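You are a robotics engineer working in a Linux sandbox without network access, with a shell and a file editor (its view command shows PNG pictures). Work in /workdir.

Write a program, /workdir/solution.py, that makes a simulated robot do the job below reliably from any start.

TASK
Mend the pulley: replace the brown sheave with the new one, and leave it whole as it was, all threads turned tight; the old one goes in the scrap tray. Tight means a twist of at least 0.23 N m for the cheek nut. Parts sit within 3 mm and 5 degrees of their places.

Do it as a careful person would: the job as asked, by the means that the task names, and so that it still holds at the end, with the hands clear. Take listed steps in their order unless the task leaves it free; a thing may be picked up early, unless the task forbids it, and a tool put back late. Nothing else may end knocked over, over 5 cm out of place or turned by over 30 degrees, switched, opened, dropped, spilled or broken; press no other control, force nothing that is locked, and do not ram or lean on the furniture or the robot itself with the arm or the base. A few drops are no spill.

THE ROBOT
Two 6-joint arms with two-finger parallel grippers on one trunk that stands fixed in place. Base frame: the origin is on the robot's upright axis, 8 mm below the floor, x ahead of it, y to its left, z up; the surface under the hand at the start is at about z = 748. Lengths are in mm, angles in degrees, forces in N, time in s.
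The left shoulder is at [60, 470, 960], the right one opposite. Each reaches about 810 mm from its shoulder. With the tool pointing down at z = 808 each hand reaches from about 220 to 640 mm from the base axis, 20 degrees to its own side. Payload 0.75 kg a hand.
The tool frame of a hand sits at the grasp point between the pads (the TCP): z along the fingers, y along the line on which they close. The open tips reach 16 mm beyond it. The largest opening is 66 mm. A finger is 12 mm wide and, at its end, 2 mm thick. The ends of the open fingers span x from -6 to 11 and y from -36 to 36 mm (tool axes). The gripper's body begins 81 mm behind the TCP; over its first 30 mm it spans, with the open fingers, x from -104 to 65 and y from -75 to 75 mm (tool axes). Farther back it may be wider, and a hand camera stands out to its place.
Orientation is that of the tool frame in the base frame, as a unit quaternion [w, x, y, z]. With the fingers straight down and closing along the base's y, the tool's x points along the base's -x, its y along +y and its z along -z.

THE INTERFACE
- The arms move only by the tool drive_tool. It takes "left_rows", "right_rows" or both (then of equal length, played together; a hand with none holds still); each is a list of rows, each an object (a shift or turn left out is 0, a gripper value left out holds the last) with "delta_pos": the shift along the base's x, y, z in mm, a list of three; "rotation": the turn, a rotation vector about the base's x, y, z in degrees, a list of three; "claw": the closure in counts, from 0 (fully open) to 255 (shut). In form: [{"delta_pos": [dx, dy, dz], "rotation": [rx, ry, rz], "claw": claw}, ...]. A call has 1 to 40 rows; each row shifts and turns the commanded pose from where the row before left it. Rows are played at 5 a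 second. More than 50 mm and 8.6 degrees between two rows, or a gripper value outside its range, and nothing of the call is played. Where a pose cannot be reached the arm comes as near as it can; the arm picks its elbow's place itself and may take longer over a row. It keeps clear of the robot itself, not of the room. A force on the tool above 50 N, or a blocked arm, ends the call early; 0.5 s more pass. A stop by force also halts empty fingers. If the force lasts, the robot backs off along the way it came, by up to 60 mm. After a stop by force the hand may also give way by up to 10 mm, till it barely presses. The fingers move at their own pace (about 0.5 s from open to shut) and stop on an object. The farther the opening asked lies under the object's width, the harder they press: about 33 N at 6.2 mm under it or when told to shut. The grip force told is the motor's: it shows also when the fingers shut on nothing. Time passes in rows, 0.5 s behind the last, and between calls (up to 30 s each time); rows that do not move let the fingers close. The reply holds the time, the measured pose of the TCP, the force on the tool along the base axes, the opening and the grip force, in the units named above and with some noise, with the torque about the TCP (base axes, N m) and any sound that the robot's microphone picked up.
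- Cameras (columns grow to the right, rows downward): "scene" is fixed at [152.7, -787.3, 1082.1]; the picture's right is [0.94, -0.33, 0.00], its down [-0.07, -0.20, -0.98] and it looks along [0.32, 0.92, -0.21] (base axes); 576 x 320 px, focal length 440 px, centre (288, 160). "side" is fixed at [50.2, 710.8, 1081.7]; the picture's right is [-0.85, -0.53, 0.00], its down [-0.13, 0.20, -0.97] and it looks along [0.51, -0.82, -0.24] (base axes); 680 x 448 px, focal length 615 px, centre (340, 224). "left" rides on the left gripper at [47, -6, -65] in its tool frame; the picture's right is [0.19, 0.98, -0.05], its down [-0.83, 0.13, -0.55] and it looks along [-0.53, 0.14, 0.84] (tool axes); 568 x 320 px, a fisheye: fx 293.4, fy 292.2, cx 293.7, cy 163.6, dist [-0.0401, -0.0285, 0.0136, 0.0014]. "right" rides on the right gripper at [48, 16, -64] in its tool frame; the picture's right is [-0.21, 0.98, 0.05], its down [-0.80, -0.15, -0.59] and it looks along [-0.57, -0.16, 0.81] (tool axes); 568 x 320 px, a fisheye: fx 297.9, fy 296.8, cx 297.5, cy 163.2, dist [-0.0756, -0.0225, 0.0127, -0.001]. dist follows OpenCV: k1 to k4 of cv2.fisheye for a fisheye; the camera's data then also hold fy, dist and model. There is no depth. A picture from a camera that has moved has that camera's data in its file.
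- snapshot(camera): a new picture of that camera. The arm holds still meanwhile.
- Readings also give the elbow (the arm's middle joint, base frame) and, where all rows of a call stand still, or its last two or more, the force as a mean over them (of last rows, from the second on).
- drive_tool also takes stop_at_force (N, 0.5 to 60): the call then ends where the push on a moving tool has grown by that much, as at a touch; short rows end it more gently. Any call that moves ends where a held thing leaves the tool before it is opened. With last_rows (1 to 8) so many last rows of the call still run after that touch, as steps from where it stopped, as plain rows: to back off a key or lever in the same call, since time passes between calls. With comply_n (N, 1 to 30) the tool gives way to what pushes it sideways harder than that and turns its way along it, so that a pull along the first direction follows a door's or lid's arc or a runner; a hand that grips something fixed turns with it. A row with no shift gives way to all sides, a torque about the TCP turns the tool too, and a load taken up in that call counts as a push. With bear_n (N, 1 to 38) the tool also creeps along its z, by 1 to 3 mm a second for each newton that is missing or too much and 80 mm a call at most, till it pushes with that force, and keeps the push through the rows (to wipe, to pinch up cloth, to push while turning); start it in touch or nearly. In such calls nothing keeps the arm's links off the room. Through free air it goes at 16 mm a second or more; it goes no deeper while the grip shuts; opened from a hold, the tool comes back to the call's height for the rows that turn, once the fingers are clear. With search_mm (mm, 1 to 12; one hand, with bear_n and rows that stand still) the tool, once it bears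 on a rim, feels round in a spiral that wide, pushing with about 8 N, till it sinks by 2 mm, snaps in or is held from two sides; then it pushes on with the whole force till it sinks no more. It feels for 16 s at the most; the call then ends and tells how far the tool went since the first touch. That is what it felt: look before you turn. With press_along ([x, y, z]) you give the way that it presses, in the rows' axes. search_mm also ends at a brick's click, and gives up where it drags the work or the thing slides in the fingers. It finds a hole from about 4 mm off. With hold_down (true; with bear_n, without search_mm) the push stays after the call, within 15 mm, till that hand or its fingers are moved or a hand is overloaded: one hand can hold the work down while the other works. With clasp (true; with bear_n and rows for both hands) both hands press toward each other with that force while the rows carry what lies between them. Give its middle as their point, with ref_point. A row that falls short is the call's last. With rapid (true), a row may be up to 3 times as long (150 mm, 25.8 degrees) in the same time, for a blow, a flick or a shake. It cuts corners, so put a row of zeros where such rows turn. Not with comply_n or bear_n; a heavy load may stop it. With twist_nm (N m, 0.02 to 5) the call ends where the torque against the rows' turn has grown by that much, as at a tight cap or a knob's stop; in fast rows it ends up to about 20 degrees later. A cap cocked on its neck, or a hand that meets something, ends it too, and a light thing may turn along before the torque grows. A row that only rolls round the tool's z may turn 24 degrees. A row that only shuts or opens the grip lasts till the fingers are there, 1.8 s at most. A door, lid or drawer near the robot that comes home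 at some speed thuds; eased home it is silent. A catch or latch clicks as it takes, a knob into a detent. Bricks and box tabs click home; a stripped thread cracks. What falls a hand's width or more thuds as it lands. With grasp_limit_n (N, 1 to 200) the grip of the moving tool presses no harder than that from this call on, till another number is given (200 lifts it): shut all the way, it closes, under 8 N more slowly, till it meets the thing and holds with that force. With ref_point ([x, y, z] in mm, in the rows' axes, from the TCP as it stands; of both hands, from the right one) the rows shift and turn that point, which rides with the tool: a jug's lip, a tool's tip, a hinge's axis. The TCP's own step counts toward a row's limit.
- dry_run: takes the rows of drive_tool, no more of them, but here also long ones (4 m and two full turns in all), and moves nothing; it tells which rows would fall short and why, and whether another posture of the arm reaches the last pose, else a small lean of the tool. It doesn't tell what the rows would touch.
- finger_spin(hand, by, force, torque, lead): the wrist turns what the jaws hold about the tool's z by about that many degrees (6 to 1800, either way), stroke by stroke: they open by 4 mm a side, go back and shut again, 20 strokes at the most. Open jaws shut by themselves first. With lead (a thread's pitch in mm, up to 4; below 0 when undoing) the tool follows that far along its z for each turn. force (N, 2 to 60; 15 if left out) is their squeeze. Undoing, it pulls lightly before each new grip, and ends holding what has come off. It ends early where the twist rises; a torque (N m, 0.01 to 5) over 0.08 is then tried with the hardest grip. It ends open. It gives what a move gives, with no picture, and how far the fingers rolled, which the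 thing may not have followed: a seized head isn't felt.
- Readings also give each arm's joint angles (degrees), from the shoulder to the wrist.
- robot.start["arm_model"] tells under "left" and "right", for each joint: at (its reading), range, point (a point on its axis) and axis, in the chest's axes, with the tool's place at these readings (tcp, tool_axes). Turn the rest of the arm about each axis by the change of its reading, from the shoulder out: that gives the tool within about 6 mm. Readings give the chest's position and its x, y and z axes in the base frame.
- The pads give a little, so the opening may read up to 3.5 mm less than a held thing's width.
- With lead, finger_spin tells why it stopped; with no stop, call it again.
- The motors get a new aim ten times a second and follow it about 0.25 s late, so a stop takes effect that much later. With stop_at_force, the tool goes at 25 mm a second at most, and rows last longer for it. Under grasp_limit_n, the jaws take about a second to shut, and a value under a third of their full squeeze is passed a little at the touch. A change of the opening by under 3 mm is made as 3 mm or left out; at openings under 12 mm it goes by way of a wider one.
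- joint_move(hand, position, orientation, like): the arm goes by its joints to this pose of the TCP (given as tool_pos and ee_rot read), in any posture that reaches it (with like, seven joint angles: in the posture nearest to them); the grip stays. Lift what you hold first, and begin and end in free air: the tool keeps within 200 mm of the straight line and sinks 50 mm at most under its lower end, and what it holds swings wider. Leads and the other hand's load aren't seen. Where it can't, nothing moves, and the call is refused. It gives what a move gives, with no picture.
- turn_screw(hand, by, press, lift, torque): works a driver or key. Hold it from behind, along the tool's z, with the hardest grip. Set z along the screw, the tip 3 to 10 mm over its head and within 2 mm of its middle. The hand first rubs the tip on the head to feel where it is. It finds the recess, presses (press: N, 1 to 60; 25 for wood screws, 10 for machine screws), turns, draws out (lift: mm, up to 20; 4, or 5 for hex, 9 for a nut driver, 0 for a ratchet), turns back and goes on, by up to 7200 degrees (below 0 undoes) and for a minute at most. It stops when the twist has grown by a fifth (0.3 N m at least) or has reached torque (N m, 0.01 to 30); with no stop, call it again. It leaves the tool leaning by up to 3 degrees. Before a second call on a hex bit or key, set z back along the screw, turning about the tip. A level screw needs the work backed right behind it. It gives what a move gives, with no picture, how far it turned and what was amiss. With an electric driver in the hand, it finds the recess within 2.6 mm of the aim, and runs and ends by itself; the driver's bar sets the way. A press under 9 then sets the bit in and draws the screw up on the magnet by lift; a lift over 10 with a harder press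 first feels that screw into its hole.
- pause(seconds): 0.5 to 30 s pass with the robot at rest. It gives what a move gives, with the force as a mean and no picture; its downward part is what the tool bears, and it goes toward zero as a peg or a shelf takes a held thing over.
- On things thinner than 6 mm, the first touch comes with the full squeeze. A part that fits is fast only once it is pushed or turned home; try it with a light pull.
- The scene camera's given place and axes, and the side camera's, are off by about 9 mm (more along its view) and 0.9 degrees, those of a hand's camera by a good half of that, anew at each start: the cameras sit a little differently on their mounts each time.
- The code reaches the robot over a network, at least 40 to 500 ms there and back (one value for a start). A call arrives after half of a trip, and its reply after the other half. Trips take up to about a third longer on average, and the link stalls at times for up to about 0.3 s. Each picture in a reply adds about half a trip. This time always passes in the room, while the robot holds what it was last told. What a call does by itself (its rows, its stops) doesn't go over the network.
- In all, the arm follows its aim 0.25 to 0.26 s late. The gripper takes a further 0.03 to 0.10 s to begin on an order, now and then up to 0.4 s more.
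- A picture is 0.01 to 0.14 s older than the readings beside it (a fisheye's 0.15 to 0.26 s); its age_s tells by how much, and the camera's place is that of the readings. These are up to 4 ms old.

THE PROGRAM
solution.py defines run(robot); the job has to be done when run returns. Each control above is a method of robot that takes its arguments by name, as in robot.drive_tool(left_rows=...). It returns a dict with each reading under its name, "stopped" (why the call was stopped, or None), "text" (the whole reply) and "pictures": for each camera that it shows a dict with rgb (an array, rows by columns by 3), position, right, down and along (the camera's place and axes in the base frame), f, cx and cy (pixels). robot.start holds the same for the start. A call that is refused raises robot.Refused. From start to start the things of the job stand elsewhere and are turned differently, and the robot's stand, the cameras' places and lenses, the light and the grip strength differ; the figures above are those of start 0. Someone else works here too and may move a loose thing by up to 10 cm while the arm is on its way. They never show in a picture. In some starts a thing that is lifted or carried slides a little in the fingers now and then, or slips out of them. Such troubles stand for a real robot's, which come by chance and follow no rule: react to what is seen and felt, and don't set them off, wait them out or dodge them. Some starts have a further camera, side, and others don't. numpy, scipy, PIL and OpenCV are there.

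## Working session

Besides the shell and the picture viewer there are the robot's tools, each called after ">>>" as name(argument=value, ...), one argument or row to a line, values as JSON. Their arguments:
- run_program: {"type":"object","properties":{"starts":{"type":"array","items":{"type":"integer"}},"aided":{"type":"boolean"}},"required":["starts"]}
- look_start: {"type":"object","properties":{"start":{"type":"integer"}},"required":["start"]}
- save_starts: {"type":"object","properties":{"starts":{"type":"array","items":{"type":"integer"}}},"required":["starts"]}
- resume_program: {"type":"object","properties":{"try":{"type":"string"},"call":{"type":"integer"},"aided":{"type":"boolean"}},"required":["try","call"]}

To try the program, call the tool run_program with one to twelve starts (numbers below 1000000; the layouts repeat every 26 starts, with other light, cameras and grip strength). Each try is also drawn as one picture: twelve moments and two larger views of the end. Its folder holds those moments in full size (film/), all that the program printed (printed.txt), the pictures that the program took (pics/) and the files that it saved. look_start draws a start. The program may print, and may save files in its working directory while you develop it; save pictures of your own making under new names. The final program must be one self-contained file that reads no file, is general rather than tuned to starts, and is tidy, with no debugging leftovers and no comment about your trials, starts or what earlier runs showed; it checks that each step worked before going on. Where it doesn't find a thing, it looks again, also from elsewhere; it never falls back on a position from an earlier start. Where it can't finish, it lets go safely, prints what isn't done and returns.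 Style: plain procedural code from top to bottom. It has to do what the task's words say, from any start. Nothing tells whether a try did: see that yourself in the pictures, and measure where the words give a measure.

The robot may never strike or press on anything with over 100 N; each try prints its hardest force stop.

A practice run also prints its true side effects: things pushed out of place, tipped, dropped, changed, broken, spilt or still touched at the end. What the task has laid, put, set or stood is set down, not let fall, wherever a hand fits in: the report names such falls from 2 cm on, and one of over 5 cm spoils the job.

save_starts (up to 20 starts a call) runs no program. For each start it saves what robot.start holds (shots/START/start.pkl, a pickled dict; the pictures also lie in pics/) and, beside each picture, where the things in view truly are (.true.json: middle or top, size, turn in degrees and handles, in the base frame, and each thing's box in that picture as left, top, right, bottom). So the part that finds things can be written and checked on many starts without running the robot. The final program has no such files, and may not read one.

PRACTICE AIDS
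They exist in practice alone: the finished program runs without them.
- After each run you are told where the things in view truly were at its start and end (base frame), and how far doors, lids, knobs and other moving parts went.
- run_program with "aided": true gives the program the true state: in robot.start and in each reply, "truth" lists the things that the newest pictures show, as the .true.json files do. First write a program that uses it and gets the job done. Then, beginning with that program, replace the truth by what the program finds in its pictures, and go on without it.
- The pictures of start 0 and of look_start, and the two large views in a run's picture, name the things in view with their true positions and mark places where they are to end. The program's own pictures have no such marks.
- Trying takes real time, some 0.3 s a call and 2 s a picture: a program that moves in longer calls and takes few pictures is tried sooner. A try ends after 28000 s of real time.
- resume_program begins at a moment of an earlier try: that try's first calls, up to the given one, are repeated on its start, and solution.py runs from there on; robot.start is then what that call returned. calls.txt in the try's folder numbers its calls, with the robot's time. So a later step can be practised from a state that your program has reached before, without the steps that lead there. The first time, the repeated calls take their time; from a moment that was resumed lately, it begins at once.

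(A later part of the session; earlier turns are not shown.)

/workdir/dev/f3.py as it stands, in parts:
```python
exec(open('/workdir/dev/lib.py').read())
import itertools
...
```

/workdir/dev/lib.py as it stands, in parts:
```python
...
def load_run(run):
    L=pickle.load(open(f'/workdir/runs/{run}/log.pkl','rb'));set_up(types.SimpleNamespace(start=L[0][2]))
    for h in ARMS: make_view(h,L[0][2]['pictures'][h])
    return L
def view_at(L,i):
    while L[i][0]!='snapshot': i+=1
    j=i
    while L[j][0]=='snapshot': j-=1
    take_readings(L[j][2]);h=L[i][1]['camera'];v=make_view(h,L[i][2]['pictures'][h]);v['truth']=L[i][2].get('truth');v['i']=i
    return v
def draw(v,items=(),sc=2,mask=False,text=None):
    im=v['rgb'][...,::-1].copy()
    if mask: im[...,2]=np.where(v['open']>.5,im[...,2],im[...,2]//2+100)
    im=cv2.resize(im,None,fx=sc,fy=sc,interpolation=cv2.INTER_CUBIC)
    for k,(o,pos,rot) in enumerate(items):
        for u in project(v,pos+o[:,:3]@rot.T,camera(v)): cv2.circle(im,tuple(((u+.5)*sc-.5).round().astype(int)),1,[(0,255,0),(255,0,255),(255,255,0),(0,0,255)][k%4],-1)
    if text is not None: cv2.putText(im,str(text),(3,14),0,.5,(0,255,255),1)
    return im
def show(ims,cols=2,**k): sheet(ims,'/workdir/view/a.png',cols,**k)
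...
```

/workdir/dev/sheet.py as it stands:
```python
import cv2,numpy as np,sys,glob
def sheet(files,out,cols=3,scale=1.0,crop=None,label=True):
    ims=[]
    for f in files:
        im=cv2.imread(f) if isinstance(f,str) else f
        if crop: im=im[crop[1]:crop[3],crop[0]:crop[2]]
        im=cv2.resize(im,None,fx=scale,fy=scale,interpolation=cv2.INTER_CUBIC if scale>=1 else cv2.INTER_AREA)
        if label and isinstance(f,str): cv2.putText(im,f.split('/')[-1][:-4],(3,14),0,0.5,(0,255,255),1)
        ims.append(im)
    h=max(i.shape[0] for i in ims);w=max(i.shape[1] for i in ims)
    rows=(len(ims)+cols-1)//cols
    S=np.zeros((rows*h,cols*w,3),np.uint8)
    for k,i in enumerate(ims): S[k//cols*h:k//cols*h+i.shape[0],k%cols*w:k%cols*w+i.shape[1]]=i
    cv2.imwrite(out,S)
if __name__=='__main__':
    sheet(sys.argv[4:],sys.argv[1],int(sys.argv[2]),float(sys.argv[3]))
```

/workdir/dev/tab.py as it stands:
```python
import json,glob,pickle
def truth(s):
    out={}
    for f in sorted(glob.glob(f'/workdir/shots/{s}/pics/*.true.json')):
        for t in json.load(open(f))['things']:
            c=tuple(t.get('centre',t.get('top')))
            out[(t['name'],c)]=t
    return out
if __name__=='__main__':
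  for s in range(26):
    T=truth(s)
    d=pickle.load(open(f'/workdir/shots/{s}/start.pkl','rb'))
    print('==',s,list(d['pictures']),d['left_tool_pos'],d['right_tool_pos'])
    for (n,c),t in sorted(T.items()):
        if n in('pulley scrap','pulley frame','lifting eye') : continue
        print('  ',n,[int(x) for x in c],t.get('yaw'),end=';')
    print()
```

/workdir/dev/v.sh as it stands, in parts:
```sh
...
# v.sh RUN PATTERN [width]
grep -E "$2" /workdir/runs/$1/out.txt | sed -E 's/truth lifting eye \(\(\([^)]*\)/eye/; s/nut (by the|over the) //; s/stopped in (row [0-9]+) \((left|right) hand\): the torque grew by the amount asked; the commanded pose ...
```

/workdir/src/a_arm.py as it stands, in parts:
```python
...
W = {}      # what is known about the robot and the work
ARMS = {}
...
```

>>> run_program(
  starts=[52,53,54,56,58,59,63,66,69,72,76,62],
  aided=true,
)

```text
start 52: the program ran to its end; ended at 1638 s after 838 calls; force stops 0; side effects: none; picture: runs/015_start52/film.png
truly, at the start (base frame, mm): new sheave middle [366.0, 234.0, 767.0], turned 169.0 degrees; divider disc middle [479.0, 71.0, 801.0], turned -90.0 degrees; black sheave middle [479.0, 71.0, 815.0], turned -90.0 degrees; lifting eye middle [479.0, -38.0, 801.0], turned -90.0 degrees; upper cheek middle [479.0, 39.0, 833.0], turned -90.0 degrees; cheek nut middle [479.0, 71.0, 834.0], turned -90.0 degrees; cheek nut middle [479.0, -9.0, 834.0], turned -90.0 degrees; brown sheave middle [479.0, 71.0, 787.0], turned -90.0 degrees; pulley scrap top [552.0, -237.0, 761.0], turned -89.0 degrees; pulley frame middle [479.0, 39.0, 807.0], turned -90.0 degrees; pulley spanner middle [441.0, -246.0, 769.0], turned -81.0 degrees; pulley jig middle [479.0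, 22.0, 762.0], turned -90.0 degrees; pulley parts board middle [510.0, -236.0, 757.0], turned -81.0 degrees; pulley parts board middle [480.0, 322.0, 756.0], turned -88.0 degrees; scrap tray middle [552.0, -237.0, 772.0], turned -89.0 degrees
truly, at the end (base frame, mm): new sheave middle [481.0, 72.0, 787.0], turned 172.0 degrees; divider disc middle [481.0, 72.0, 801.0], turned -80.0 degrees; black sheave middle [480.0, 72.0, 815.0], turned -91.0 degrees; lifting eye middle [479.0, -38.0, 801.0], turned -91.0 degrees; upper cheek middle [479.0, 40.0, 833.0], turned -91.0 degrees; cheek nut middle [480.0, 72.0, 834.0], turned -23.0 degrees; cheek nut middle [479.0, -8.0, 834.0], turned 8.0 degrees; brown sheave middle [551.0, -235.0, 771.0], turned -142.0 degrees; pulley scrap top [550.0, -233.0, 761.0], turned -89.0 degrees; pulley spanner middle [441.0, -246.0, 769.0], turned -81.0 degrees; pulley parts board middle [480.0, 322.0, 756.0], turned -88.0 degrees; pulley parts board middle [510.0, -236.0, 757.0], turned -81.0 degrees; green work t-shirt middle [450.0, 568.0, 789.0], its own corners (two of the hem, then the upper outer ends) [[313.0, 604.0, 749.0], [450.0, 586.0, 749.0], [369.0, 487.0, 750.0], [377.0, 642.0, 749.0]], the middle of its top edge [590.0, 567.0, 757.0], 13% lying open; scrap tray middle [550.0, -233.0, 772.0], turned -89.0 degrees; pulley frame middle [480.0, 39.0, 807.0], turned -91.0 degrees; pulley jig middle [479.0, 22.0, 762.0], turned -90.0 degrees
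The pulley is mended.

start 53: the program ran to its end; ended at 1316 s after 737 calls; force stops 0; side effects: none; picture: runs/015_start53/film.png
truly, at the start (base frame, mm): new sheave middle [322.0, 237.0, 766.0], turned -140.0 degrees; divider disc middle [441.0, 37.0, 800.0], turned -71.0 degrees; black sheave middle [441.0, 37.0, 814.0], turned -71.0 degrees; lifting eye middle [477.0, -67.0, 800.0], turned -71.0 degrees; upper cheek middle [452.0, 6.0, 832.0], turned -71.0 degrees; cheek nut middle [441.0, 37.0, 833.0], turned -71.0 degrees; cheek nut middle [467.0, -39.0, 833.0], turned -71.0 degrees; brown sheave middle [441.0, 37.0, 786.0], turned -71.0 degrees; pulley scrap top [462.0, -272.0, 760.0], turned 20.0 degrees; pulley frame middle [452.0, 6.0, 806.0], turned -71.0 degrees; pulley spanner middle [360.0, -306.0, 768.0], turned -84.0 degrees; scrap tray middle [462.0, -272.0, 771.0], turned 20.0 degrees; pulley parts board middle [438.0, 251.0, 755.0], turned -87.0 degrees; pulley jig middle [458.0, -10.0, 761.0], turned -71.0 degrees; pulley parts board middle [430.0, -299.0, 756.0], turned -84.0 degrees
truly, at the end (base frame, mm): new sheave middle [323.0, 237.0, 766.0], turned -140.0 degrees; divider disc middle [403.0, 318.0, 760.0], turned -51.0 degrees; black sheave middle [302.0, 68.0, 757.0], turned -91.0 degrees; lifting eye middle [474.0, -67.0, 799.0], turned -77.0 degrees; upper cheek middle [422.0, 205.0, 763.0], turned -71.0 degrees; cheek nut middle [414.0, 222.0, 768.0], turned -164.0 degrees; cheek nut middle [341.0, -84.0, 751.0], turned 139.0 degrees; brown sheave middle [312.0, -25.0, 757.0], turned -64.0 degrees; pulley scrap top [465.0, -270.0, 760.0], turned 20.0 degrees; pulley spanner middle [360.0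, -306.0, 768.0], turned -84.0 degrees; pulley parts board middle [430.0, -299.0, 756.0], turned -84.0 degrees; pulley parts board middle [438.0, 251.0, 755.0], turned -87.0 degrees; scrap tray middle [465.0, -270.0, 771.0], turned 20.0 degrees; green work t-shirt middle [454.0, 524.0, 788.0], its own corners (two of the hem, then the upper outer ends) [[318.0, 569.0, 748.0], [454.0, 542.0, 748.0], [368.0, 448.0, 749.0], [385.0, 603.0, 748.0]], the middle of its top edge [593.0, 514.0, 756.0], 13% lying open; pulley frame middle [452.0, 6.0, 806.0], turned -71.0 degrees; pulley jig middle [458.0, -10.0, 761.0], turned -71.0 degrees
Not finished: the lower sheave could not be brought to the tray.

start 54: the program ran to its end; ended at 1391 s after 796 calls; force stops 0; side effects: none; picture: runs/015_start54/film.png
truly, at the start (base frame, mm): new sheave middle [465.0, 155.0, 757.0], turned 66.0 degrees; divider disc middle [440.0, -78.0, 791.0], turned -84.0 degrees; black sheave middle [440.0, -78.0, 805.0], turned -84.0 degrees; lifting eye middle [451.0, -187.0, 791.0], turned -84.0 degrees; upper cheek middle [443.0, -111.0, 823.0], turned -84.0 degrees; cheek nut middle [440.0, -78.0, 826.0], turned 147.0 degrees; cheek nut middle [448.0, -158.0, 825.0], turned 108.0 degrees; brown sheave middle [440.0, -78.0, 777.0], turned -84.0 degrees; pulley scrap top [430.0, -395.0, 751.0], turned -145.0 degrees; pulley frame middle [443.0, -111.0, 797.0], turned -84.0 degrees; pulley parts board middle [462.0, 151.0, 746.0], turned -87.0 degrees; pulley jig middle [445.0, -127.0, 752.0], turned -84.0 degrees; pulley spanner middle [324.0, -411.0, 760.0], turned -90.0 degrees; scrap tray middle [430.0, -395.0, 762.0], turned -145.0 degrees; pulley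 parts board middle [394.0, -411.0, 747.0], turned -90.0 degrees
truly, at the end (base frame, mm): new sheave middle [441.0, -77.0, 777.0], turned 33.0 degrees; divider disc middle [441.0, -77.0, 791.0], turned -111.0 degrees; black sheave middle [441.0, -77.0, 805.0], turned -84.0 degrees; lifting eye middle [450.0, -186.0, 791.0], turned -85.0 degrees; upper cheek middle [443.0, -110.0, 823.0], turned -85.0 degrees; cheek nut middle [441.0, -77.0, 824.0], turned -56.0 degrees; cheek nut middle [448.0, -157.0, 824.0], turned 54.0 degrees; brown sheave middle [433.0, -395.0, 761.0], turned -160.0 degrees; pulley scrap top [431.0, -395.0, 751.0], turned -145.0 degrees; pulley spanner middle [324.0, -411.0, 760.0], turned -90.0 degrees; pulley parts board middle [394.0, -411.0, 747.0], turned -90.0 degrees; scrap tray middle [431.0, -395.0, 762.0], turned -145.0 degrees; pulley parts board middle [462.0, 151.0, 746.0], turned -87.0 degrees; green work t-shirt middle [479.0, 415.0, 779.0], its own corners (two of the hem, then the upper outer ends) [[347.0, 469.0, 739.0], [481.0, 433.0, 739.0], [387.0, 345.0, 740.0], [416.0, 499.0, 739.0]], the middle of its top edge [617.0, 395.0, 747.0], 13% lying open; pulley frame middle [444.0, -110.0, 797.0], turned -85.0 degrees; pulley jig middle [445.0, -127.0, 752.0], turned -84.0 degrees
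The pulley is mended.

start 56: the program ran to its end; ended at 1259 s after 808 calls; force stops 0; side effects: none; picture: runs/015_start56/film.png
truly, at the start (base frame, mm): new sheave middle [327.0, 193.0, 751.0], turned -148.0 degrees; divider disc middle [427.0, -40.0, 785.0], turned -76.0 degrees; black sheave middle [427.0, -40.0, 799.0], turned -76.0 degrees; lifting eye middle [454.0, -146.0, 785.0], turned -76.0 degrees; upper cheek middle [435.0, -72.0, 817.0], turned -76.0 degrees; cheek nut middle [427.0, -40.0, 818.0], turned -76.0 degrees; cheek nut middle [447.0, -118.0, 818.0], turned -76.0 degrees; brown sheave middle [427.0, -40.0, 771.0], turned -76.0 degrees; pulley scrap top [493.0, -366.0, 745.0], turned 174.0 degrees; pulley frame middle [435.0, -72.0, 791.0], turned -76.0 degrees; pulley parts board middle [442.0, 198.0, 740.0], turned -88.0 degrees; pulley spanner middle [369.0, -357.0, 753.0], turned -96.0 degrees; pulley jig middle [439.0, -88.0, 746.0], turned -76.0 degrees; pulley parts board middle [439.0, -365.0, 741.0], turned -96.0 degrees; scrap tray middle [493.0, -366.0, 756.0], turned 174.0 degrees; leaflet middle [727.0, -163.0, 864.0], turned -85.0 degrees
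truly, at the end (base frame, mm): new sheave middle [428.0, -41.0, 771.0], turned -157.0 degrees; divider disc middle [428.0, -40.0, 785.0], turned -56.0 degrees; black sheave middle [428.0, -40.0, 799.0], turned -83.0 degrees; lifting eye middle [455.0, -146.0, 784.0], turned -74.0 degrees; upper cheek middle [436.0, -71.0, 817.0], turned -76.0 degrees; cheek nut middle [450.0, -32.0, 818.0], turned 148.0 degrees; cheek nut middle [308.0, -36.0, 736.0], turned 153.0 degrees; brown sheave middle [493.0, -367.0, 755.0], turned -76.0 degrees; pulley scrap top [489.0, -362.0, 745.0], turned 174.0 degrees; pulley spanner middle [369.0, -356.0, 753.0], turned -96.0 degrees; pulley parts board middle [442.0, 198.0, 740.0], turned -88.0 degrees; pulley parts board middle [438.0, -362.0, 741.0], turned -96.0 degrees; scrap tray middle [489.0, -362.0, 756.0], turned 174.0 degrees; green work t-shirt middle [443.0, 469.0, 773.0], its own corners (two of the hem, then the upper outer ends) [[307.0, 513.0, 733.0], [443.0, 488.0, 733.0], [357.0, 393.0, 734.0], [373.0, 548.0, 733.0]], the middle of its top edge [582.0, 460.0, 741.0], 13% lying open; pulley frame middle [435.0, -72.0, 791.0], turned -76.0 degrees; pulley jig middle [439.0, -88.0, 746.0], turned -76.0 degrees
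Not finished: the nut over the sheaves could not be brought to the pulley.

start 58: the program ran to its end; ended at 1653 s after 918 calls; force stops 0; side effects: none; picture: runs/015_start58/film.png
truly, at the start (base frame, mm): new sheave middle [360.0, 309.0, 768.0], turned 120.0 degrees; divider disc middle [466.0, 124.0, 802.0], turned -79.0 degrees; black sheave middle [466.0, 124.0, 816.0], turned -79.0 degrees; lifting eye middle [486.0, 16.0, 802.0], turned -79.0 degrees; upper cheek middle [472.0, 92.0, 835.0], turned -79.0 degrees; cheek nut middle [466.0, 124.0, 837.0], turned 100.0 degrees; cheek nut middle [481.0, 45.0, 837.0], turned -65.0 degrees; brown sheave middle [466.0, 124.0, 788.0], turned -79.0 degrees; pulley scrap top [523.0, -187.0, 762.0], turned -111.0 degrees; pulley spanner middle [390.0, -211.0, 771.0], turned -85.0 degrees; pulley parts board middle [460.0, -204.0, 759.0], turned -85.0 degrees; scrap tray middle [523.0, -187.0, 773.0], turned -111.0 degrees; pulley frame middle [472.0, 92.0, 808.0], turned -79.0 degrees; pulley parts board middle [466.0, 345.0, 758.0], turned -94.0 degrees; pulley jig middle [475.0, 75.0, 764.0], turned -79.0 degrees
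truly, at the end (base frame, mm): new sheave middle [468.0, 123.0, 788.0], turned 108.0 degrees; divider disc middle [468.0, 123.0, 802.0], turned 20.0 degrees; black sheave middle [468.0, 123.0, 816.0], turned -83.0 degrees; lifting eye middle [485.0, 15.0, 802.0], turned -81.0 degrees; upper cheek middle [474.0, 91.0, 835.0], turned -81.0 degrees; cheek nut middle [468.0, 123.0, 835.0], turned -81.0 degrees; cheek nut middle [481.0, 44.0, 835.0], turned -21.0 degrees; brown sheave middle [523.0, -186.0, 772.0], turned -157.0 degrees; pulley scrap top [523.0, -187.0, 762.0], turned -111.0 degrees; pulley spanner middle [390.0, -211.0, 771.0], turned -85.0 degrees; pulley parts board middle [460.0, -204.0, 759.0], turned -85.0 degrees; pulley parts board middle [466.0, 345.0, 758.0], turned -94.0 degrees; scrap tray middle [523.0, -187.0, 773.0], turned -111.0 degrees; green work t-shirt middle [473.0, 612.0, 790.0], its own corners (two of the hem, then the upper outer ends) [[338.0, 657.0, 751.0], [474.0, 631.0, 750.0], [387.0, 536.0, 752.0], [405.0, 692.0, 750.0]], the middle of its top edge [613.0, 602.0, 758.0], 13% lying open; pulley frame middle [473.0, 91.0, 808.0], turned -81.0 degrees; pulley jig middle [476.0, 75.0, 764.0], turned -79.0 degrees
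The pulley is mended.

start 59: the program ran to its end; ended at 1361 s after 739 calls; force stops 0; side effects: none; picture: runs/015_start59/film.png
truly, at the start (base frame, mm): new sheave middle [471.0, 88.0, 754.0], turned -29.0 degrees; divider disc middle [508.0, -55.0, 788.0], turned -92.0 degrees; black sheave middle [508.0, -55.0, 802.0], turned -92.0 degrees; lifting eye middle [504.0, -165.0, 788.0], turned -92.0 degrees; upper cheek middle [507.0, -88.0, 820.0], turned -92.0 degrees; cheek nut middle [508.0, -55.0, 823.0], turned -101.0 degrees; cheek nut middle [505.0, -135.0, 823.0], turned -150.0 degrees; brown sheave middle [508.0, -55.0, 774.0], turned -92.0 degrees; pulley scrap top [558.0, -364.0, 748.0], turned -97.0 degrees; pulley spanner middle [424.0, -369.0, 756.0], turned -93.0 degrees; pulley frame middle [507.0, -88.0, 794.0], turned -92.0 degrees; pulley jig middle [506.0, -105.0, 749.0], turned -92.0 degrees; pulley parts board middle [494.0, -373.0, 744.0], turned -93.0 degrees; pulley parts board middle [477.0, 180.0, 743.0], turned -95.0 degrees; scrap tray middle [558.0, -364.0, 759.0], turned -97.0 degrees
truly, at the end (base frame, mm): new sheave middle [508.0, -54.0, 774.0], turned -65.0 degrees; divider disc middle [509.0, -54.0, 788.0], turned -89.0 degrees; black sheave middle [508.0, -55.0, 802.0], turned -89.0 degrees; lifting eye middle [506.0, -164.0, 787.0], turned -89.0 degrees; upper cheek middle [508.0, -87.0, 820.0], turned -92.0 degrees; cheek nut middle [391.0, -199.0, 739.0], turned -52.0 degrees; cheek nut middle [478.0, -288.0, 748.0], turned 118.0 degrees; brown sheave middle [559.0, -363.0, 758.0], turned -122.0 degrees; pulley scrap top [559.0, -364.0, 748.0], turned -97.0 degrees; pulley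 spanner middle [424.0, -369.0, 756.0], turned -93.0 degrees; pulley parts board middle [477.0, 180.0, 743.0], turned -95.0 degrees; pulley parts board middle [494.0, -373.0, 744.0], turned -93.0 degrees; scrap tray middle [559.0, -364.0, 759.0], turned -97.0 degrees; green work t-shirt middle [505.0, 450.0, 776.0], its own corners (two of the hem, then the upper outer ends) [[371.0, 500.0, 736.0], [506.0, 468.0, 736.0], [416.0, 378.0, 737.0], [439.0, 532.0, 736.0]], the middle of its top edge [644.0, 435.0, 744.0], 13% lying open; pulley frame middle [507.0, -87.0, 794.0], turned -92.0 degrees; pulley jig middle [506.0, -105.0, 749.0], turned -92.0 degrees
Not finished: the nut over the sheaves could not be brought to the pulley.

start 63: the program ran to its end; ended at 1396 s after 680 calls; force stops 0; side effects: none; picture: runs/015_start63/film.png
truly, at the start (base frame, mm): new sheave middle [302.0, 214.0, 762.0], turned -134.0 degrees; divider disc middle [430.0, 148.0, 796.0], turned -88.0 degrees; black sheave middle [430.0, 148.0, 810.0], turned -88.0 degrees; lifting eye middle [434.0, 38.0, 796.0], turned -88.0 degrees; upper cheek middle [431.0, 115.0, 828.0], turned -88.0 degrees; cheek nut middle [430.0, 148.0, 830.0], turned -143.0 degrees; cheek nut middle [433.0, 68.0, 832.0], turned 168.0 degrees; brown sheave middle [430.0, 148.0, 782.0], turned -88.0 degrees; pulley scrap top [474.0, -199.0, 756.0], turned 170.0 degrees; pulley frame middle [431.0, 115.0, 802.0], turned -88.0 degrees; pulley jig middle [432.0, 98.0, 757.0], turned -88.0 degrees; pulley parts board middle [397.0, 359.0, 751.0], turned -79.0 degrees; pulley spanner middle [367.0, -218.0, 765.0], turned -85.0 degrees; pulley parts board middle [437.0, -212.0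, 752.0], turned -85.0 degrees; scrap tray middle [474.0, -199.0, 767.0], turned 170.0 degrees
truly, at the end (base frame, mm): new sheave middle [431.0, 148.0, 782.0], turned -129.0 degrees; divider disc middle [431.0, 148.0, 796.0], turned -81.0 degrees; black sheave middle [431.0, 148.0, 810.0], turned -88.0 degrees; lifting eye middle [433.0, 39.0, 796.0], turned -90.0 degrees; upper cheek middle [432.0, 116.0, 828.0], turned -89.0 degrees; cheek nut middle [431.0, 149.0, 829.0], turned -99.0 degrees; cheek nut middle [432.0, 69.0, 829.0], turned -35.0 degrees; brown sheave middle [476.0, -198.0, 766.0], turned -111.0 degrees; pulley scrap top [474.0, -198.0, 756.0], turned 170.0 degrees; pulley spanner middle [367.0, -218.0, 765.0], turned -85.0 degrees; pulley parts board middle [437.0, -212.0, 752.0], turned -85.0 degrees; pulley parts board middle [397.0, 359.0, 751.0], turned -79.0 degrees; scrap tray middle [474.0, -198.0, 767.0], turned 170.0 degrees; green work t-shirt middle [387.0, 627.0, 784.0], its own corners (two of the hem, then the upper outer ends) [[249.0, 659.0, 745.0], [386.0, 645.0, 744.0], [308.0, 543.0, 746.0], [312.0, 699.0, 744.0]], the middle of its top edge [527.0, 629.0, 752.0], 13% lying open; pulley frame middle [431.0, 116.0, 802.0], turned -89.0 degrees; pulley jig middle [432.0, 98.0, 757.0], turned -88.0 degrees
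The pulley is mended.

start 66: the program ran to its end; ended at 1491 s after 780 calls; force stops 0; side effects: none; picture: runs/015_start66/film.png
truly, at the start (base frame, mm): new sheave middle [485.0, 263.0, 755.0], turned 177.0 degrees; divider disc middle [446.0, 110.0, 789.0], turned -94.0 degrees; black sheave middle [446.0, 110.0, 803.0], turned -94.0 degrees; lifting eye middle [439.0, 1.0, 789.0], turned -94.0 degrees; upper cheek middle [444.0, 78.0, 821.0], turned -94.0 degrees; cheek nut middle [446.0, 110.0, 823.0], turned 115.0 degrees; cheek nut middle [441.0, 30.0, 822.0], turned -94.0 degrees; brown sheave middle [446.0, 110.0, 775.0], turned -94.0 degrees; pulley scrap top [517.0, -196.0, 749.0], turned -38.0 degrees; pulley spanner middle [399.0, -201.0, 758.0], turned -92.0 degrees; pulley frame middle [444.0, 78.0, 795.0], turned -94.0 degrees; pulley jig middle [443.0, 61.0, 750.0], turned -94.0 degrees; pulley parts board middle [469.0, -204.0, 745.0], turned -92.0 degrees; pulley parts board middle [454.0, 355.0, 744.0], turned -90.0 degrees; scrap tray middle [517.0, -196.0, 760.0], turned -38.0 degrees; green work t-shirt middle [427.0, 612.0, 777.0], its own corners (two of the hem, then the upper outer ends) [[289.0, 650.0, 738.0], [426.0, 631.0, 737.0], [344.0, 532.0, 739.0], [354.0, 688.0, 737.0]], the middle of its top edge [567.0, 610.0, 745.0], 13% lying open
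truly, at the end (base frame, mm): new sheave middle [447.0, 110.0, 775.0], turned 109.0 degrees; divider disc middle [447.0, 110.0, 789.0], turned -93.0 degrees; black sheave middle [447.0, 110.0, 803.0], turned -90.0 degrees; lifting eye middle [438.0, 1.0, 789.0], turned -95.0 degrees; upper cheek middle [444.0, 78.0, 821.0], turned -95.0 degrees; cheek nut middle [447.0, 110.0, 822.0], turned 155.0 degrees; cheek nut middle [440.0, 30.0, 822.0], turned -24.0 degrees; brown sheave middle [520.0, -195.0, 759.0], turned -131.0 degrees; pulley scrap top [517.0, -195.0, 749.0], turned -38.0 degrees; pulley spanner middle [399.0, -201.0, 758.0], turned -92.0 degrees; pulley parts board middle [455.0, 357.0, 744.0], turned -89.0 degrees; pulley parts board middle [469.0, -204.0, 745.0], turned -92.0 degrees; scrap tray middle [517.0, -195.0, 760.0], turned -38.0 degrees; green work t-shirt middle [427.0, 612.0, 777.0], its own corners (two of the hem, then the upper outer ends) [[289.0, 650.0, 738.0], [426.0, 631.0, 737.0], [344.0, 532.0, 739.0], [354.0, 688.0, 737.0]], the middle of its top edge [567.0, 610.0, 745.0], 13% lying open; pulley frame middle [444.0, 77.0, 795.0], turned -95.0 degrees; pulley jig middle [443.0, 61.0, 750.0], turned -94.0 degrees
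The pulley is mended.

start 69: the program ran to its end; ended at 1095 s after 704 calls; force stops 0; side effects: none; picture: runs/015_start69/film.png
truly, at the start (base frame, mm): new sheave middle [331.0, 116.0, 761.0], turned 87.0 degrees; divider disc middle [420.0, -10.0, 795.0], turned -93.0 degrees; black sheave middle [420.0, -10.0, 809.0], turned -93.0 degrees; lifting eye middle [415.0, -119.0, 795.0], turned -93.0 degrees; upper cheek middle [419.0, -42.0, 827.0], turned -93.0 degrees; cheek nut middle [420.0, -10.0, 829.0], turned 82.0 degrees; cheek nut middle [416.0, -90.0, 831.0], turned -164.0 degrees; brown sheave middle [420.0, -10.0, 781.0], turned -93.0 degrees; pulley scrap top [481.0, -341.0, 755.0], turned 147.0 degrees; pulley spanner middle [350.0, -344.0, 764.0], turned -90.0 degrees; pulley frame middle [419.0, -42.0, 801.0], turned -93.0 degrees; pulley parts board middle [438.0, 203.0, 750.0], turned -94.0 degrees; pulley parts board middle [420.0, -344.0, 751.0], turned -90.0 degrees; scrap tray middle [481.0, -341.0, 766.0], turned 147.0 degrees; pulley jig middle [418.0, -59.0, 756.0], turned -93.0 degrees; leaflet middle [711.0, -107.0, 875.0], turned -88.0 degrees
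truly, at the end (base frame, mm): new sheave middle [422.0, -10.0, 781.0], turned 92.0 degrees; divider disc middle [421.0, -10.0, 795.0], turned -103.0 degrees; black sheave middle [421.0, -10.0, 809.0], turned -100.0 degrees; lifting eye middle [414.0, -120.0, 795.0], turned -94.0 degrees; upper cheek middle [418.0, -42.0, 827.0], turned -94.0 degrees; cheek nut middle [421.0, -10.0, 828.0], turned -113.0 degrees; cheek nut middle [416.0, -90.0, 828.0], turned 9.0 degrees; brown sheave middle [479.0, -343.0, 765.0], turned -135.0 degrees; pulley scrap top [481.0, -341.0, 755.0], turned 147.0 degrees; pulley spanner middle [350.0, -344.0, 764.0], turned -90.0 degrees; pulley parts board middle [420.0, -344.0, 751.0], turned -90.0 degrees; pulley parts board middle [438.0, 203.0, 750.0], turned -94.0 degrees; scrap tray middle [481.0, -341.0, 766.0], turned 147.0 degrees; green work t-shirt middle [434.0, 482.0, 783.0], its own corners (two of the hem, then the upper outer ends) [[299.0, 528.0, 744.0], [434.0, 501.0, 743.0], [346.0, 407.0, 745.0], [365.0, 562.0, 743.0]], the middle of its top edge [573.0, 471.0, 751.0], 13% lying open; pulley frame middle [419.0, -43.0, 801.0], turned -94.0 degrees; pulley jig middle [418.0, -59.0, 756.0], turned -93.0 degrees
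The pulley is mended.

start 72: the program ran to its end; ended at 1199 s after 762 calls; force stops 0; side effects: none; picture: runs/015_start72/film.png
truly, at the start (base frame, mm): new sheave middle [385.0, 102.0, 754.0], turned 96.0 degrees; divider disc middle [425.0, -69.0, 788.0], turned -85.0 degrees; black sheave middle [425.0, -69.0, 802.0], turned -85.0 degrees; lifting eye middle [435.0, -178.0, 788.0], turned -85.0 degrees; upper cheek middle [428.0, -101.0, 821.0], turned -85.0 degrees; cheek nut middle [425.0, -69.0, 821.0], turned -85.0 degrees; cheek nut middle [433.0, -148.0, 822.0], turned 28.0 degrees; brown sheave middle [425.0, -69.0, 774.0], turned -85.0 degrees; pulley scrap top [455.0, -430.0, 748.0], turned -144.0 degrees; pulley spanner middle [335.0, -410.0, 757.0], turned -90.0 degrees; pulley frame middle [428.0, -101.0, 794.0], turned -85.0 degrees; scrap tray middle [455.0, -430.0, 759.0], turned -144.0 degrees; pulley parts board middle [405.0, -410.0, 745.0], turned -90.0 degrees; pulley parts board middle [482.0, 144.0, 744.0], turned -97.0 degrees; pulley jig middle [430.0, -118.0, 750.0], turned -85.0 degrees; leaflet middle [729.0, -276.0, 868.0], turned -101.0 degrees
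truly, at the end (base frame, mm): new sheave middle [428.0, -67.0, 774.0], turned 54.0 degrees; divider disc middle [428.0, -67.0, 788.0], turned -91.0 degrees; black sheave middle [428.0, -66.0, 802.0], turned -82.0 degrees; lifting eye middle [436.0, -176.0, 788.0], turned -86.0 degrees; upper cheek middle [430.0, -98.0, 821.0], turned -85.0 degrees; cheek nut middle [427.0, -66.0, 821.0], turned -178.0 degrees; cheek nut middle [434.0, -146.0, 821.0], turned 60.0 degrees; brown sheave middle [456.0, -431.0, 758.0], turned -158.0 degrees; pulley scrap top [456.0, -430.0, 748.0], turned -144.0 degrees; pulley spanner middle [335.0, -410.0, 757.0], turned -90.0 degrees; pulley parts board middle [405.0, -410.0, 745.0], turned -90.0 degrees; scrap tray middle [456.0, -430.0, 759.0], turned -144.0 degrees; pulley parts board middle [482.0, 144.0, 744.0], turned -97.0 degrees; green work t-shirt middle [494.0, 420.0, 776.0], its own corners (two of the hem, then the upper outer ends) [[364.0, 478.0, 737.0], [497.0, 438.0, 737.0], [401.0, 353.0, 738.0], [433.0, 506.0, 736.0]], the middle of its top edge [632.0, 397.0, 744.0], 13% lying open; pulley frame middle [430.0, -99.0, 794.0], turned -85.0 degrees; pulley jig middle [431.0, -117.0, 750.0], turned -85.0 degrees
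The pulley is mended.

start 76: the program ran to its end; ended at 1522 s after 874 calls; force stops 0; side effects: none; picture: runs/015_start76/film.png
truly, at the start (base frame, mm): new sheave middle [317.0, 214.0, 763.0], turned -35.0 degrees; divider disc middle [488.0, 131.0, 801.0], turned -94.0 degrees; black sheave middle [488.0, 131.0, 815.0], turned -94.0 degrees; lifting eye middle [480.0, 22.0, 801.0], turned -94.0 degrees; upper cheek middle [486.0, 98.0, 833.0], turned -94.0 degrees; cheek nut middle [482.0, 51.0, 837.0], turned -144.0 degrees; brown sheave middle [488.0, 131.0, 787.0], turned -94.0 degrees; pulley scrap top [578.0, -199.0, 761.0], turned -110.0 degrees; pulley spanner middle [468.0, -201.0, 770.0], turned -78.0 degrees; pulley frame middle [486.0, 98.0, 807.0], turned -94.0 degrees; pulley parts board middle [536.0, -186.0, 757.0], turned -78.0 degrees; pulley jig middle [485.0, 81.0, 762.0], turned -94.0 degrees; scrap tray middle [578.0, -199.0, 772.0], turned -110.0 degrees; pulley parts board middle [460.0, 365.0, 756.0], turned -90.0 degrees
truly, at the end (base frame, mm): new sheave middle [490.0, 131.0, 787.0], turned -30.0 degrees; divider disc middle [490.0, 131.0, 801.0], turned -98.0 degrees; black sheave middle [490.0, 131.0, 815.0], turned -91.0 degrees; lifting eye middle [480.0, 22.0, 801.0], turned -95.0 degrees; upper cheek middle [487.0, 98.0, 833.0], turned -95.0 degrees; cheek nut middle [490.0, 131.0, 834.0], turned 45.0 degrees; cheek nut middle [483.0, 51.0, 834.0], turned -84.0 degrees; brown sheave middle [576.0, -198.0, 771.0], turned -161.0 degrees; pulley scrap top [578.0, -199.0, 761.0], turned -110.0 degrees; pulley spanner middle [468.0, -201.0, 770.0], turned -78.0 degrees; pulley parts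 board middle [460.0, 365.0, 756.0], turned -90.0 degrees; green work t-shirt middle [445.0, 627.0, 789.0], its own corners (two of the hem, then the upper outer ends) [[307.0, 661.0, 750.0], [444.0, 645.0, 749.0], [365.0, 545.0, 751.0], [371.0, 700.0, 749.0]], the middle of its top edge [585.0, 628.0, 757.0], 13% lying open; pulley parts board middle [536.0, -186.0, 757.0], turned -78.0 degrees; scrap tray middle [578.0, -199.0, 772.0], turned -110.0 degrees; pulley frame middle [487.0, 98.0, 807.0], turned -95.0 degrees; pulley jig middle [485.0, 81.0, 762.0], turned -95.0 degrees
The pulley is mended.

start 62: the program ran to its end; ended at 812 s after 461 calls; force stops 0; side effects: none; picture: runs/015_start62/film.png
truly, at the start (base frame, mm): new sheave middle [451.0, 364.0, 766.0], turned -160.0 degrees; divider disc middle [469.0, 94.0, 800.0], turned -104.0 degrees; black sheave middle [469.0, 94.0, 814.0], turned -104.0 degrees; lifting eye middle [443.0, -13.0, 800.0], turned -104.0 degrees; upper cheek middle [461.0, 62.0, 833.0], turned -104.0 degrees; cheek nut middle [469.0, 94.0, 835.0], turned -41.0 degrees; cheek nut middle [450.0, 16.0, 835.0], turned -97.0 degrees; brown sheave middle [469.0, 94.0, 786.0], turned -104.0 degrees; pulley scrap top [483.0, -258.0, 760.0], turned -95.0 degrees; pulley frame middle [461.0, 62.0, 806.0], turned -104.0 degrees; pulley parts board middle [525.0, 315.0, 756.0], turned -95.0 degrees; pulley spanner middle [373.0, -229.0, 769.0], turned -99.0 degrees; pulley jig middle [457.0, 46.0, 762.0], turned -104.0 degrees; pulley parts board middle [442.0, -240.0, 757.0], turned -99.0 degrees; scrap tray middle [483.0, -258.0, 771.0], turned -95.0 degrees; green work t-shirt middle [500.0,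 591.0, 789.0], its own corners (two of the hem, then the upper outer ends) [[368.0, 644.0, 749.0], [502.0, 609.0, 749.0], [410.0, 520.0, 750.0], [436.0, 674.0, 748.0]], the middle of its top edge [639.0, 572.0, 757.0], 13% lying open
truly, at the end (base frame, mm): new sheave middle [451.0, 364.0, 766.0], turned -159.0 degrees; divider disc middle [423.0, 245.0, 760.0], turned -95.0 degrees; black sheave middle [329.0, 162.0, 757.0], turned -114.0 degrees; lifting eye middle [439.0, -11.0, 800.0], turned -110.0 degrees; upper cheek middle [500.0, 271.0, 764.0], turned -104.0 degrees; cheek nut middle [320.0, 221.0, 751.0], turned 166.0 degrees; cheek nut middle [379.0, 122.0, 751.0], turned -14.0 degrees; brown sheave middle [326.0, 84.0, 757.0], turned -113.0 degrees; pulley scrap top [483.0, -258.0, 760.0], turned -95.0 degrees; pulley spanner middle [373.0, -229.0, 769.0], turned -99.0 degrees; pulley parts board middle [442.0, -240.0, 757.0], turned -99.0 degrees; scrap tray middle [483.0, -258.0, 771.0], turned -95.0 degrees; pulley parts board middle [525.0, 315.0, 756.0], turned -95.0 degrees; green work t-shirt middle [500.0, 591.0, 789.0], its own corners (two of the hem, then the upper outer ends) [[368.0, 644.0, 749.0], [502.0, 609.0, 749.0], [410.0, 520.0, 750.0], [436.0, 674.0, 748.0]], the middle of its top edge [639.0, 572.0, 757.0], 13% lying open; pulley frame middle [460.0, 63.0, 806.0], turned -103.0 degrees; pulley jig middle [457.0, 46.0, 762.0], turned -104.0 degrees
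Not finished: the lower sheave could not be brought to the tray.
```

```bash
cd /workdir && cp -r src dev/src_bak3
after(){ sed -n "/$2/,\$p" runs/$1/out.txt | grep -v truth | grep -E "$3" | sed -E 's/nut (by the|over the) //; s/\.0([ )])/\1/g' | cut -c1-${5:-110} | head -$4; }
declare -f after > dev/fn.sh
after 015_start62 '= scrap' . 22; echo; after 015_start53 '= scrap' 'take|put|part|hunt|!!' 30
```

```text
[251] ===== scrap 474.7
[251] spot lower sheave [325.42 80.71 754.85] 15.39
[253] pulley left 0.84 0.66 [-0.41 0.27 -0.24] -0.06
[258] take lower sheave left [0.3 0. 0.3] 54.3 lean 0 roll 0.2
[261] hold lower sheave 0.78 0.79 [ 2.62 0.61 -1.19] [ 0.41 -1.28 0.01] 54.3
[270] sink [ 0.7 -0.9 -2.2] 3.0
[270] put lower sheave bench -2.17 497.7
[273] part lower sheave left 12 (0.75 1 [-1.7 0.1 -1.3] [-0.08 -0.02])
[276] tray (0.7 [ 480. -261. 789.] 85.14)
[278] part lower sheave right 20
[281] pulley left 0.85 0.62 [ 0.68 -0.79 -0.21] 0.04
[281] seated lower sheave 0.24 0.72 [ 0.1 -0.3 2.8]
[283] pulley left 0.74 0.75 [-0.77 0.52 -0.18] 0.38
[283] seated lower sheave 0.3 0.7 [-0.1 0.7 2.7]
[285] pulley left 0.83 0.59 [ 0.07 0.22 -0.09] -0.6
[285] seated lower sheave 0.29 0.78 [ 0.9 -0.3 -0.1]
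[287] hunt lower sheave 0.7 [324.85 84.82 776.97]
[289] part lower sheave left 8 (0.7 1 [-0.8 -1.2 -2.1] [ 0.03 -0.03])
[291] part lower sheave left 8 (0.66 1 [-1.6 -2.4 -1.2] [ 0.06 -0.03])
[294] tray (0.69 [ 480. -261. 788.] 85.11)
[296] part lower sheave right 20
[299] pulley left 0.86 0.62 [ 0.34 -0.24 -0.19] 0.23

[307] take lower sheave right [-0.2 -0. -0.9] 54.5 lean 21 roll -17.8
[319] put lower sheave tray 13.39 669.0
[331] put lower sheave bench -0.23 686.2
[334] part lower sheave right 12
[344] hunt lower sheave 0.71 [312.32 -24.05 776.64]
[346] part lower sheave right 8 (0.72 1 [ 0.1 -0.6 -0.9] [ 0.08 -0. ])
[348] part lower sheave right 8 (0.77 1 [ 2.9 -2.1 -0.6] [ 0.02 -0.02])
[352] part lower sheave right 20 (0.76 1 [-2.5 2.6 -1.9] [-0.05 0. ])
[354] part lower sheave right 8 (0.62 1 [-3.3 0.7 -2.2] [-0.09 0.09])
[362] take lower sheave right [ 0.6 0.1 -0.7] 54.3 lean 0 roll 1.1
[373] put lower sheave tray 18.76 755.0
[385] put lower sheave bench 3.17 772.5
[388] part lower sheave right 12 (0.76 1 [ 4. 0.1 -1.6] [0.01 0.07])
[392] part lower sheave right 20 (0.8 1 [ 0.9 0.4 -0.2] [ 0.05 -0.02])
[394] part lower sheave right 8
[404] hunt lower sheave 0.63 [327.09 8.25 767.22]
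[406] part lower sheave right 8 (0.73 1 [-0.1 -0.2 -1.2] [-0.06 -0. ])
[408] part lower sheave right 8 (0.76 1 [-0.2 1.6 -1.9] [ 0.03 -0.01])
[412] part lower sheave right 20 (0.78 1 [ 0.3 0.7 -1.7] [-0.02 0.05])
[414] part lower sheave right 8 (0.89 1 [ 1. 1.1 -2. ] [-0.03 0.02])
[424] take lower sheave right [-0. 0. 0.3] 54.5 lean 0 roll -6.2
[436] put lower sheave tray 14.46 856.7
[447] put lower sheave bench 0.32 873.3
[450] part lower sheave right 12 (0.81 0.91 [-0.1 -0.4 -1.2] [-0.03 -0.04])
[454] part lower sheave right 20 (0.75 1 [ 0.5 0.1 -2.6] [-0.01 -0.03])
[456] part lower sheave right 8 (0.71 1 [-0.1 -0. 0.5] [0.03 0. ])
[462] take lower sheave right [-0.3 -0.8 0.2] 54.3 lean 0 roll -9.6
[473] put lower sheave tray 14.51 912.9
[485] put lower sheave bench -0.45 930.2
[488] part lower sheave right 12 (0.71 1 [ 0. 0.2 -1.3] [-0.03 -0.02])
```

```bash
cd /workdir && . dev/fn.sh; after 015_start56 '= on nut' . 30; echo; after 015_start59 '= on nut' 'take|put|part|hunt|!!' 12
```

```text
[457] ===== on nut 708.3
[459] pulley right 0.93 0.93 [ 0.07 0.37 -0.08] -0.02
[461] part sheaves right 20 (0.94 1 [-0.3 -0.1 -1.6] [0. 0.])
[463] part sheaves right 8 (0.94 1 [-0.3 0.5 -1.7] [ 0. -0.])
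[467] take sheaves right [-0.5 -0.2 -0.7] 16.2 lean 3 roll 2.1
[470] hold sheaves 0.89 0.66 [ 2.67 0.25 -1.05] [ 0.07 -0.3 -0.07] 16.2
[478] sink [-0.2 1.2 1.7] 3.0
[478] put sheaves pulley 1.68 734.3
[481] pulley right 0.89 0.93 [-0.54 -0.92 -0.1 ] -0.23
[483] nut sheaves -50 (0.49 9.14 56.34)
[485] nut sheaves 50 (0.31 4.47 48.1)
[487] nut sheaves 0 (0.46 7.7 45.66)
[489] nut sheaves 100 (0.46 10.52 6.87)
[491] nut sheaves -100 (0.38 13.67 9.13)
[503] hunt sheaves 0.62 [700.06 -73.38 750.72]
[503] hunt sheaves 0.6 [673.49 -83.46 772.36]
[507] hunt sheaves 0.74 [ 686.26 -210.63 739.64]
[509] part sheaves right 8 (0.68 1 [ 1. -12. 1.7] [-0. -0.])
[511] part sheaves right 8
[511] hunt sheaves 0.74 [ 685. -207.46 739.24]
[513] part sheaves right 8
[516] hunt sheaves 0.6 [313.83 187.51 739.47]
[518] part sheaves left 8 (0.64 1 [-1. -1.3 1.6] [0. 0.])
[520] part sheaves left 8
[522] hunt sheaves 0.64 [313.18 185.35 742.07]
[524] part sheaves left 8
[524] hunt sheaves 0.62 [313.73 171.09 740.87]
[526] part sheaves left 8
[531] hunt sheaves 0.66 [ 501.87 -370.45 745.93]
[533] part sheaves right 8

[496] part sheaves right 20
[510] hunt sheaves 0.94 [ 385.12 -199.69 746.69]
[512] part sheaves right 8 (0.91 1 [-1.1 -0.2 1.8] [-0. -0.])
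[514] part sheaves right 8 (0.94 1 [ 1.7 -1.4 -2.6] [0. 0.])
[518] part sheaves right 20
[532] hunt sheaves 0.92 [ 384.98 -199.77 747.37]
[534] part sheaves right 8 (0.94 1 [-0.9 -0.2 1.1] [-0. -0.])
[536] part sheaves right 8 (0.94 1 [ 1.9 -0.9 -2.8] [0. 0.])
[540] part sheaves right 20
[554] hunt sheaves 0.92 [ 384.99 -199.44 747.63]
[556] part sheaves right 8 (0.94 1 [-0.5 -0.6 0.1] [-0. -0.])
[558] part sheaves right 8 (0.94 1 [-0.1 -0.3 0.3] [ 0. -0.])
```

```bash
cd /workdir && cat >> dev/lib.py <<'E'
def at(run,i,_c={}):
    """view of snapshot i with the state of the last mark before it"""
    if _c.get('run')!=run: _c.clear(); _c.update(run=run,L=load_run(run),S=pickle.load(open(f'/workdir/runs/{run}/states.pkl','rb')))
    S=_c['S']; k=max([k for k in S if k<=i] or [min(S)]); w,a=pickle.loads(S[k]); W.update(w); ARMS.update(a)
    return view_at(_c['L'],i)
def part_named(n): return [p for p in W['parts'] if n in p['name']][0]
E
cat > dev/pm.py <<'E'
exec(open('/workdir/dev/lib.py').read())
ims=[]
for a in sys.argv[2:]:
    r,i=a.split(':'); r=r.replace('_','_start')
    ims.append(draw(at(r,int(i)),sc=1,text=a))
show(ims,int(sys.argv[1]))
E
python3 dev/pm.py 2 015_62:278 015_59:496 015_56:470 015_56:483 015_53:310 015_53:334; . dev/fn.sh; after 015_start53 '= scrap' 'tray|hold|sink' 8
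```

```text
[301] tray (0.83 [ 476. -275. 774.] 20.29)
[310] hold lower sheave 0.71 0.82 [-1.35 0.97 0.66] [ 0.08 -0.09 0. ] 54.5
[319] sink [ 1.2 0.8 13.4] 3.0
[319] put lower sheave tray 13.39 669.0
[322] hold lower sheave 0.77 0.82 [-0.51 0.06 -0.27] [ 0.2 0.42 -0. ] 54.5
[331] sink [ 0.7 0.7 -0.2] 3.0
[350] tray (0.8 [ 477. -274. 774.] 20.27)
[365] hold lower sheave 0.52 0.83 [ 1.53 1.46 -5.59] [ 1.53 -8.55 0.13] 54.3
```

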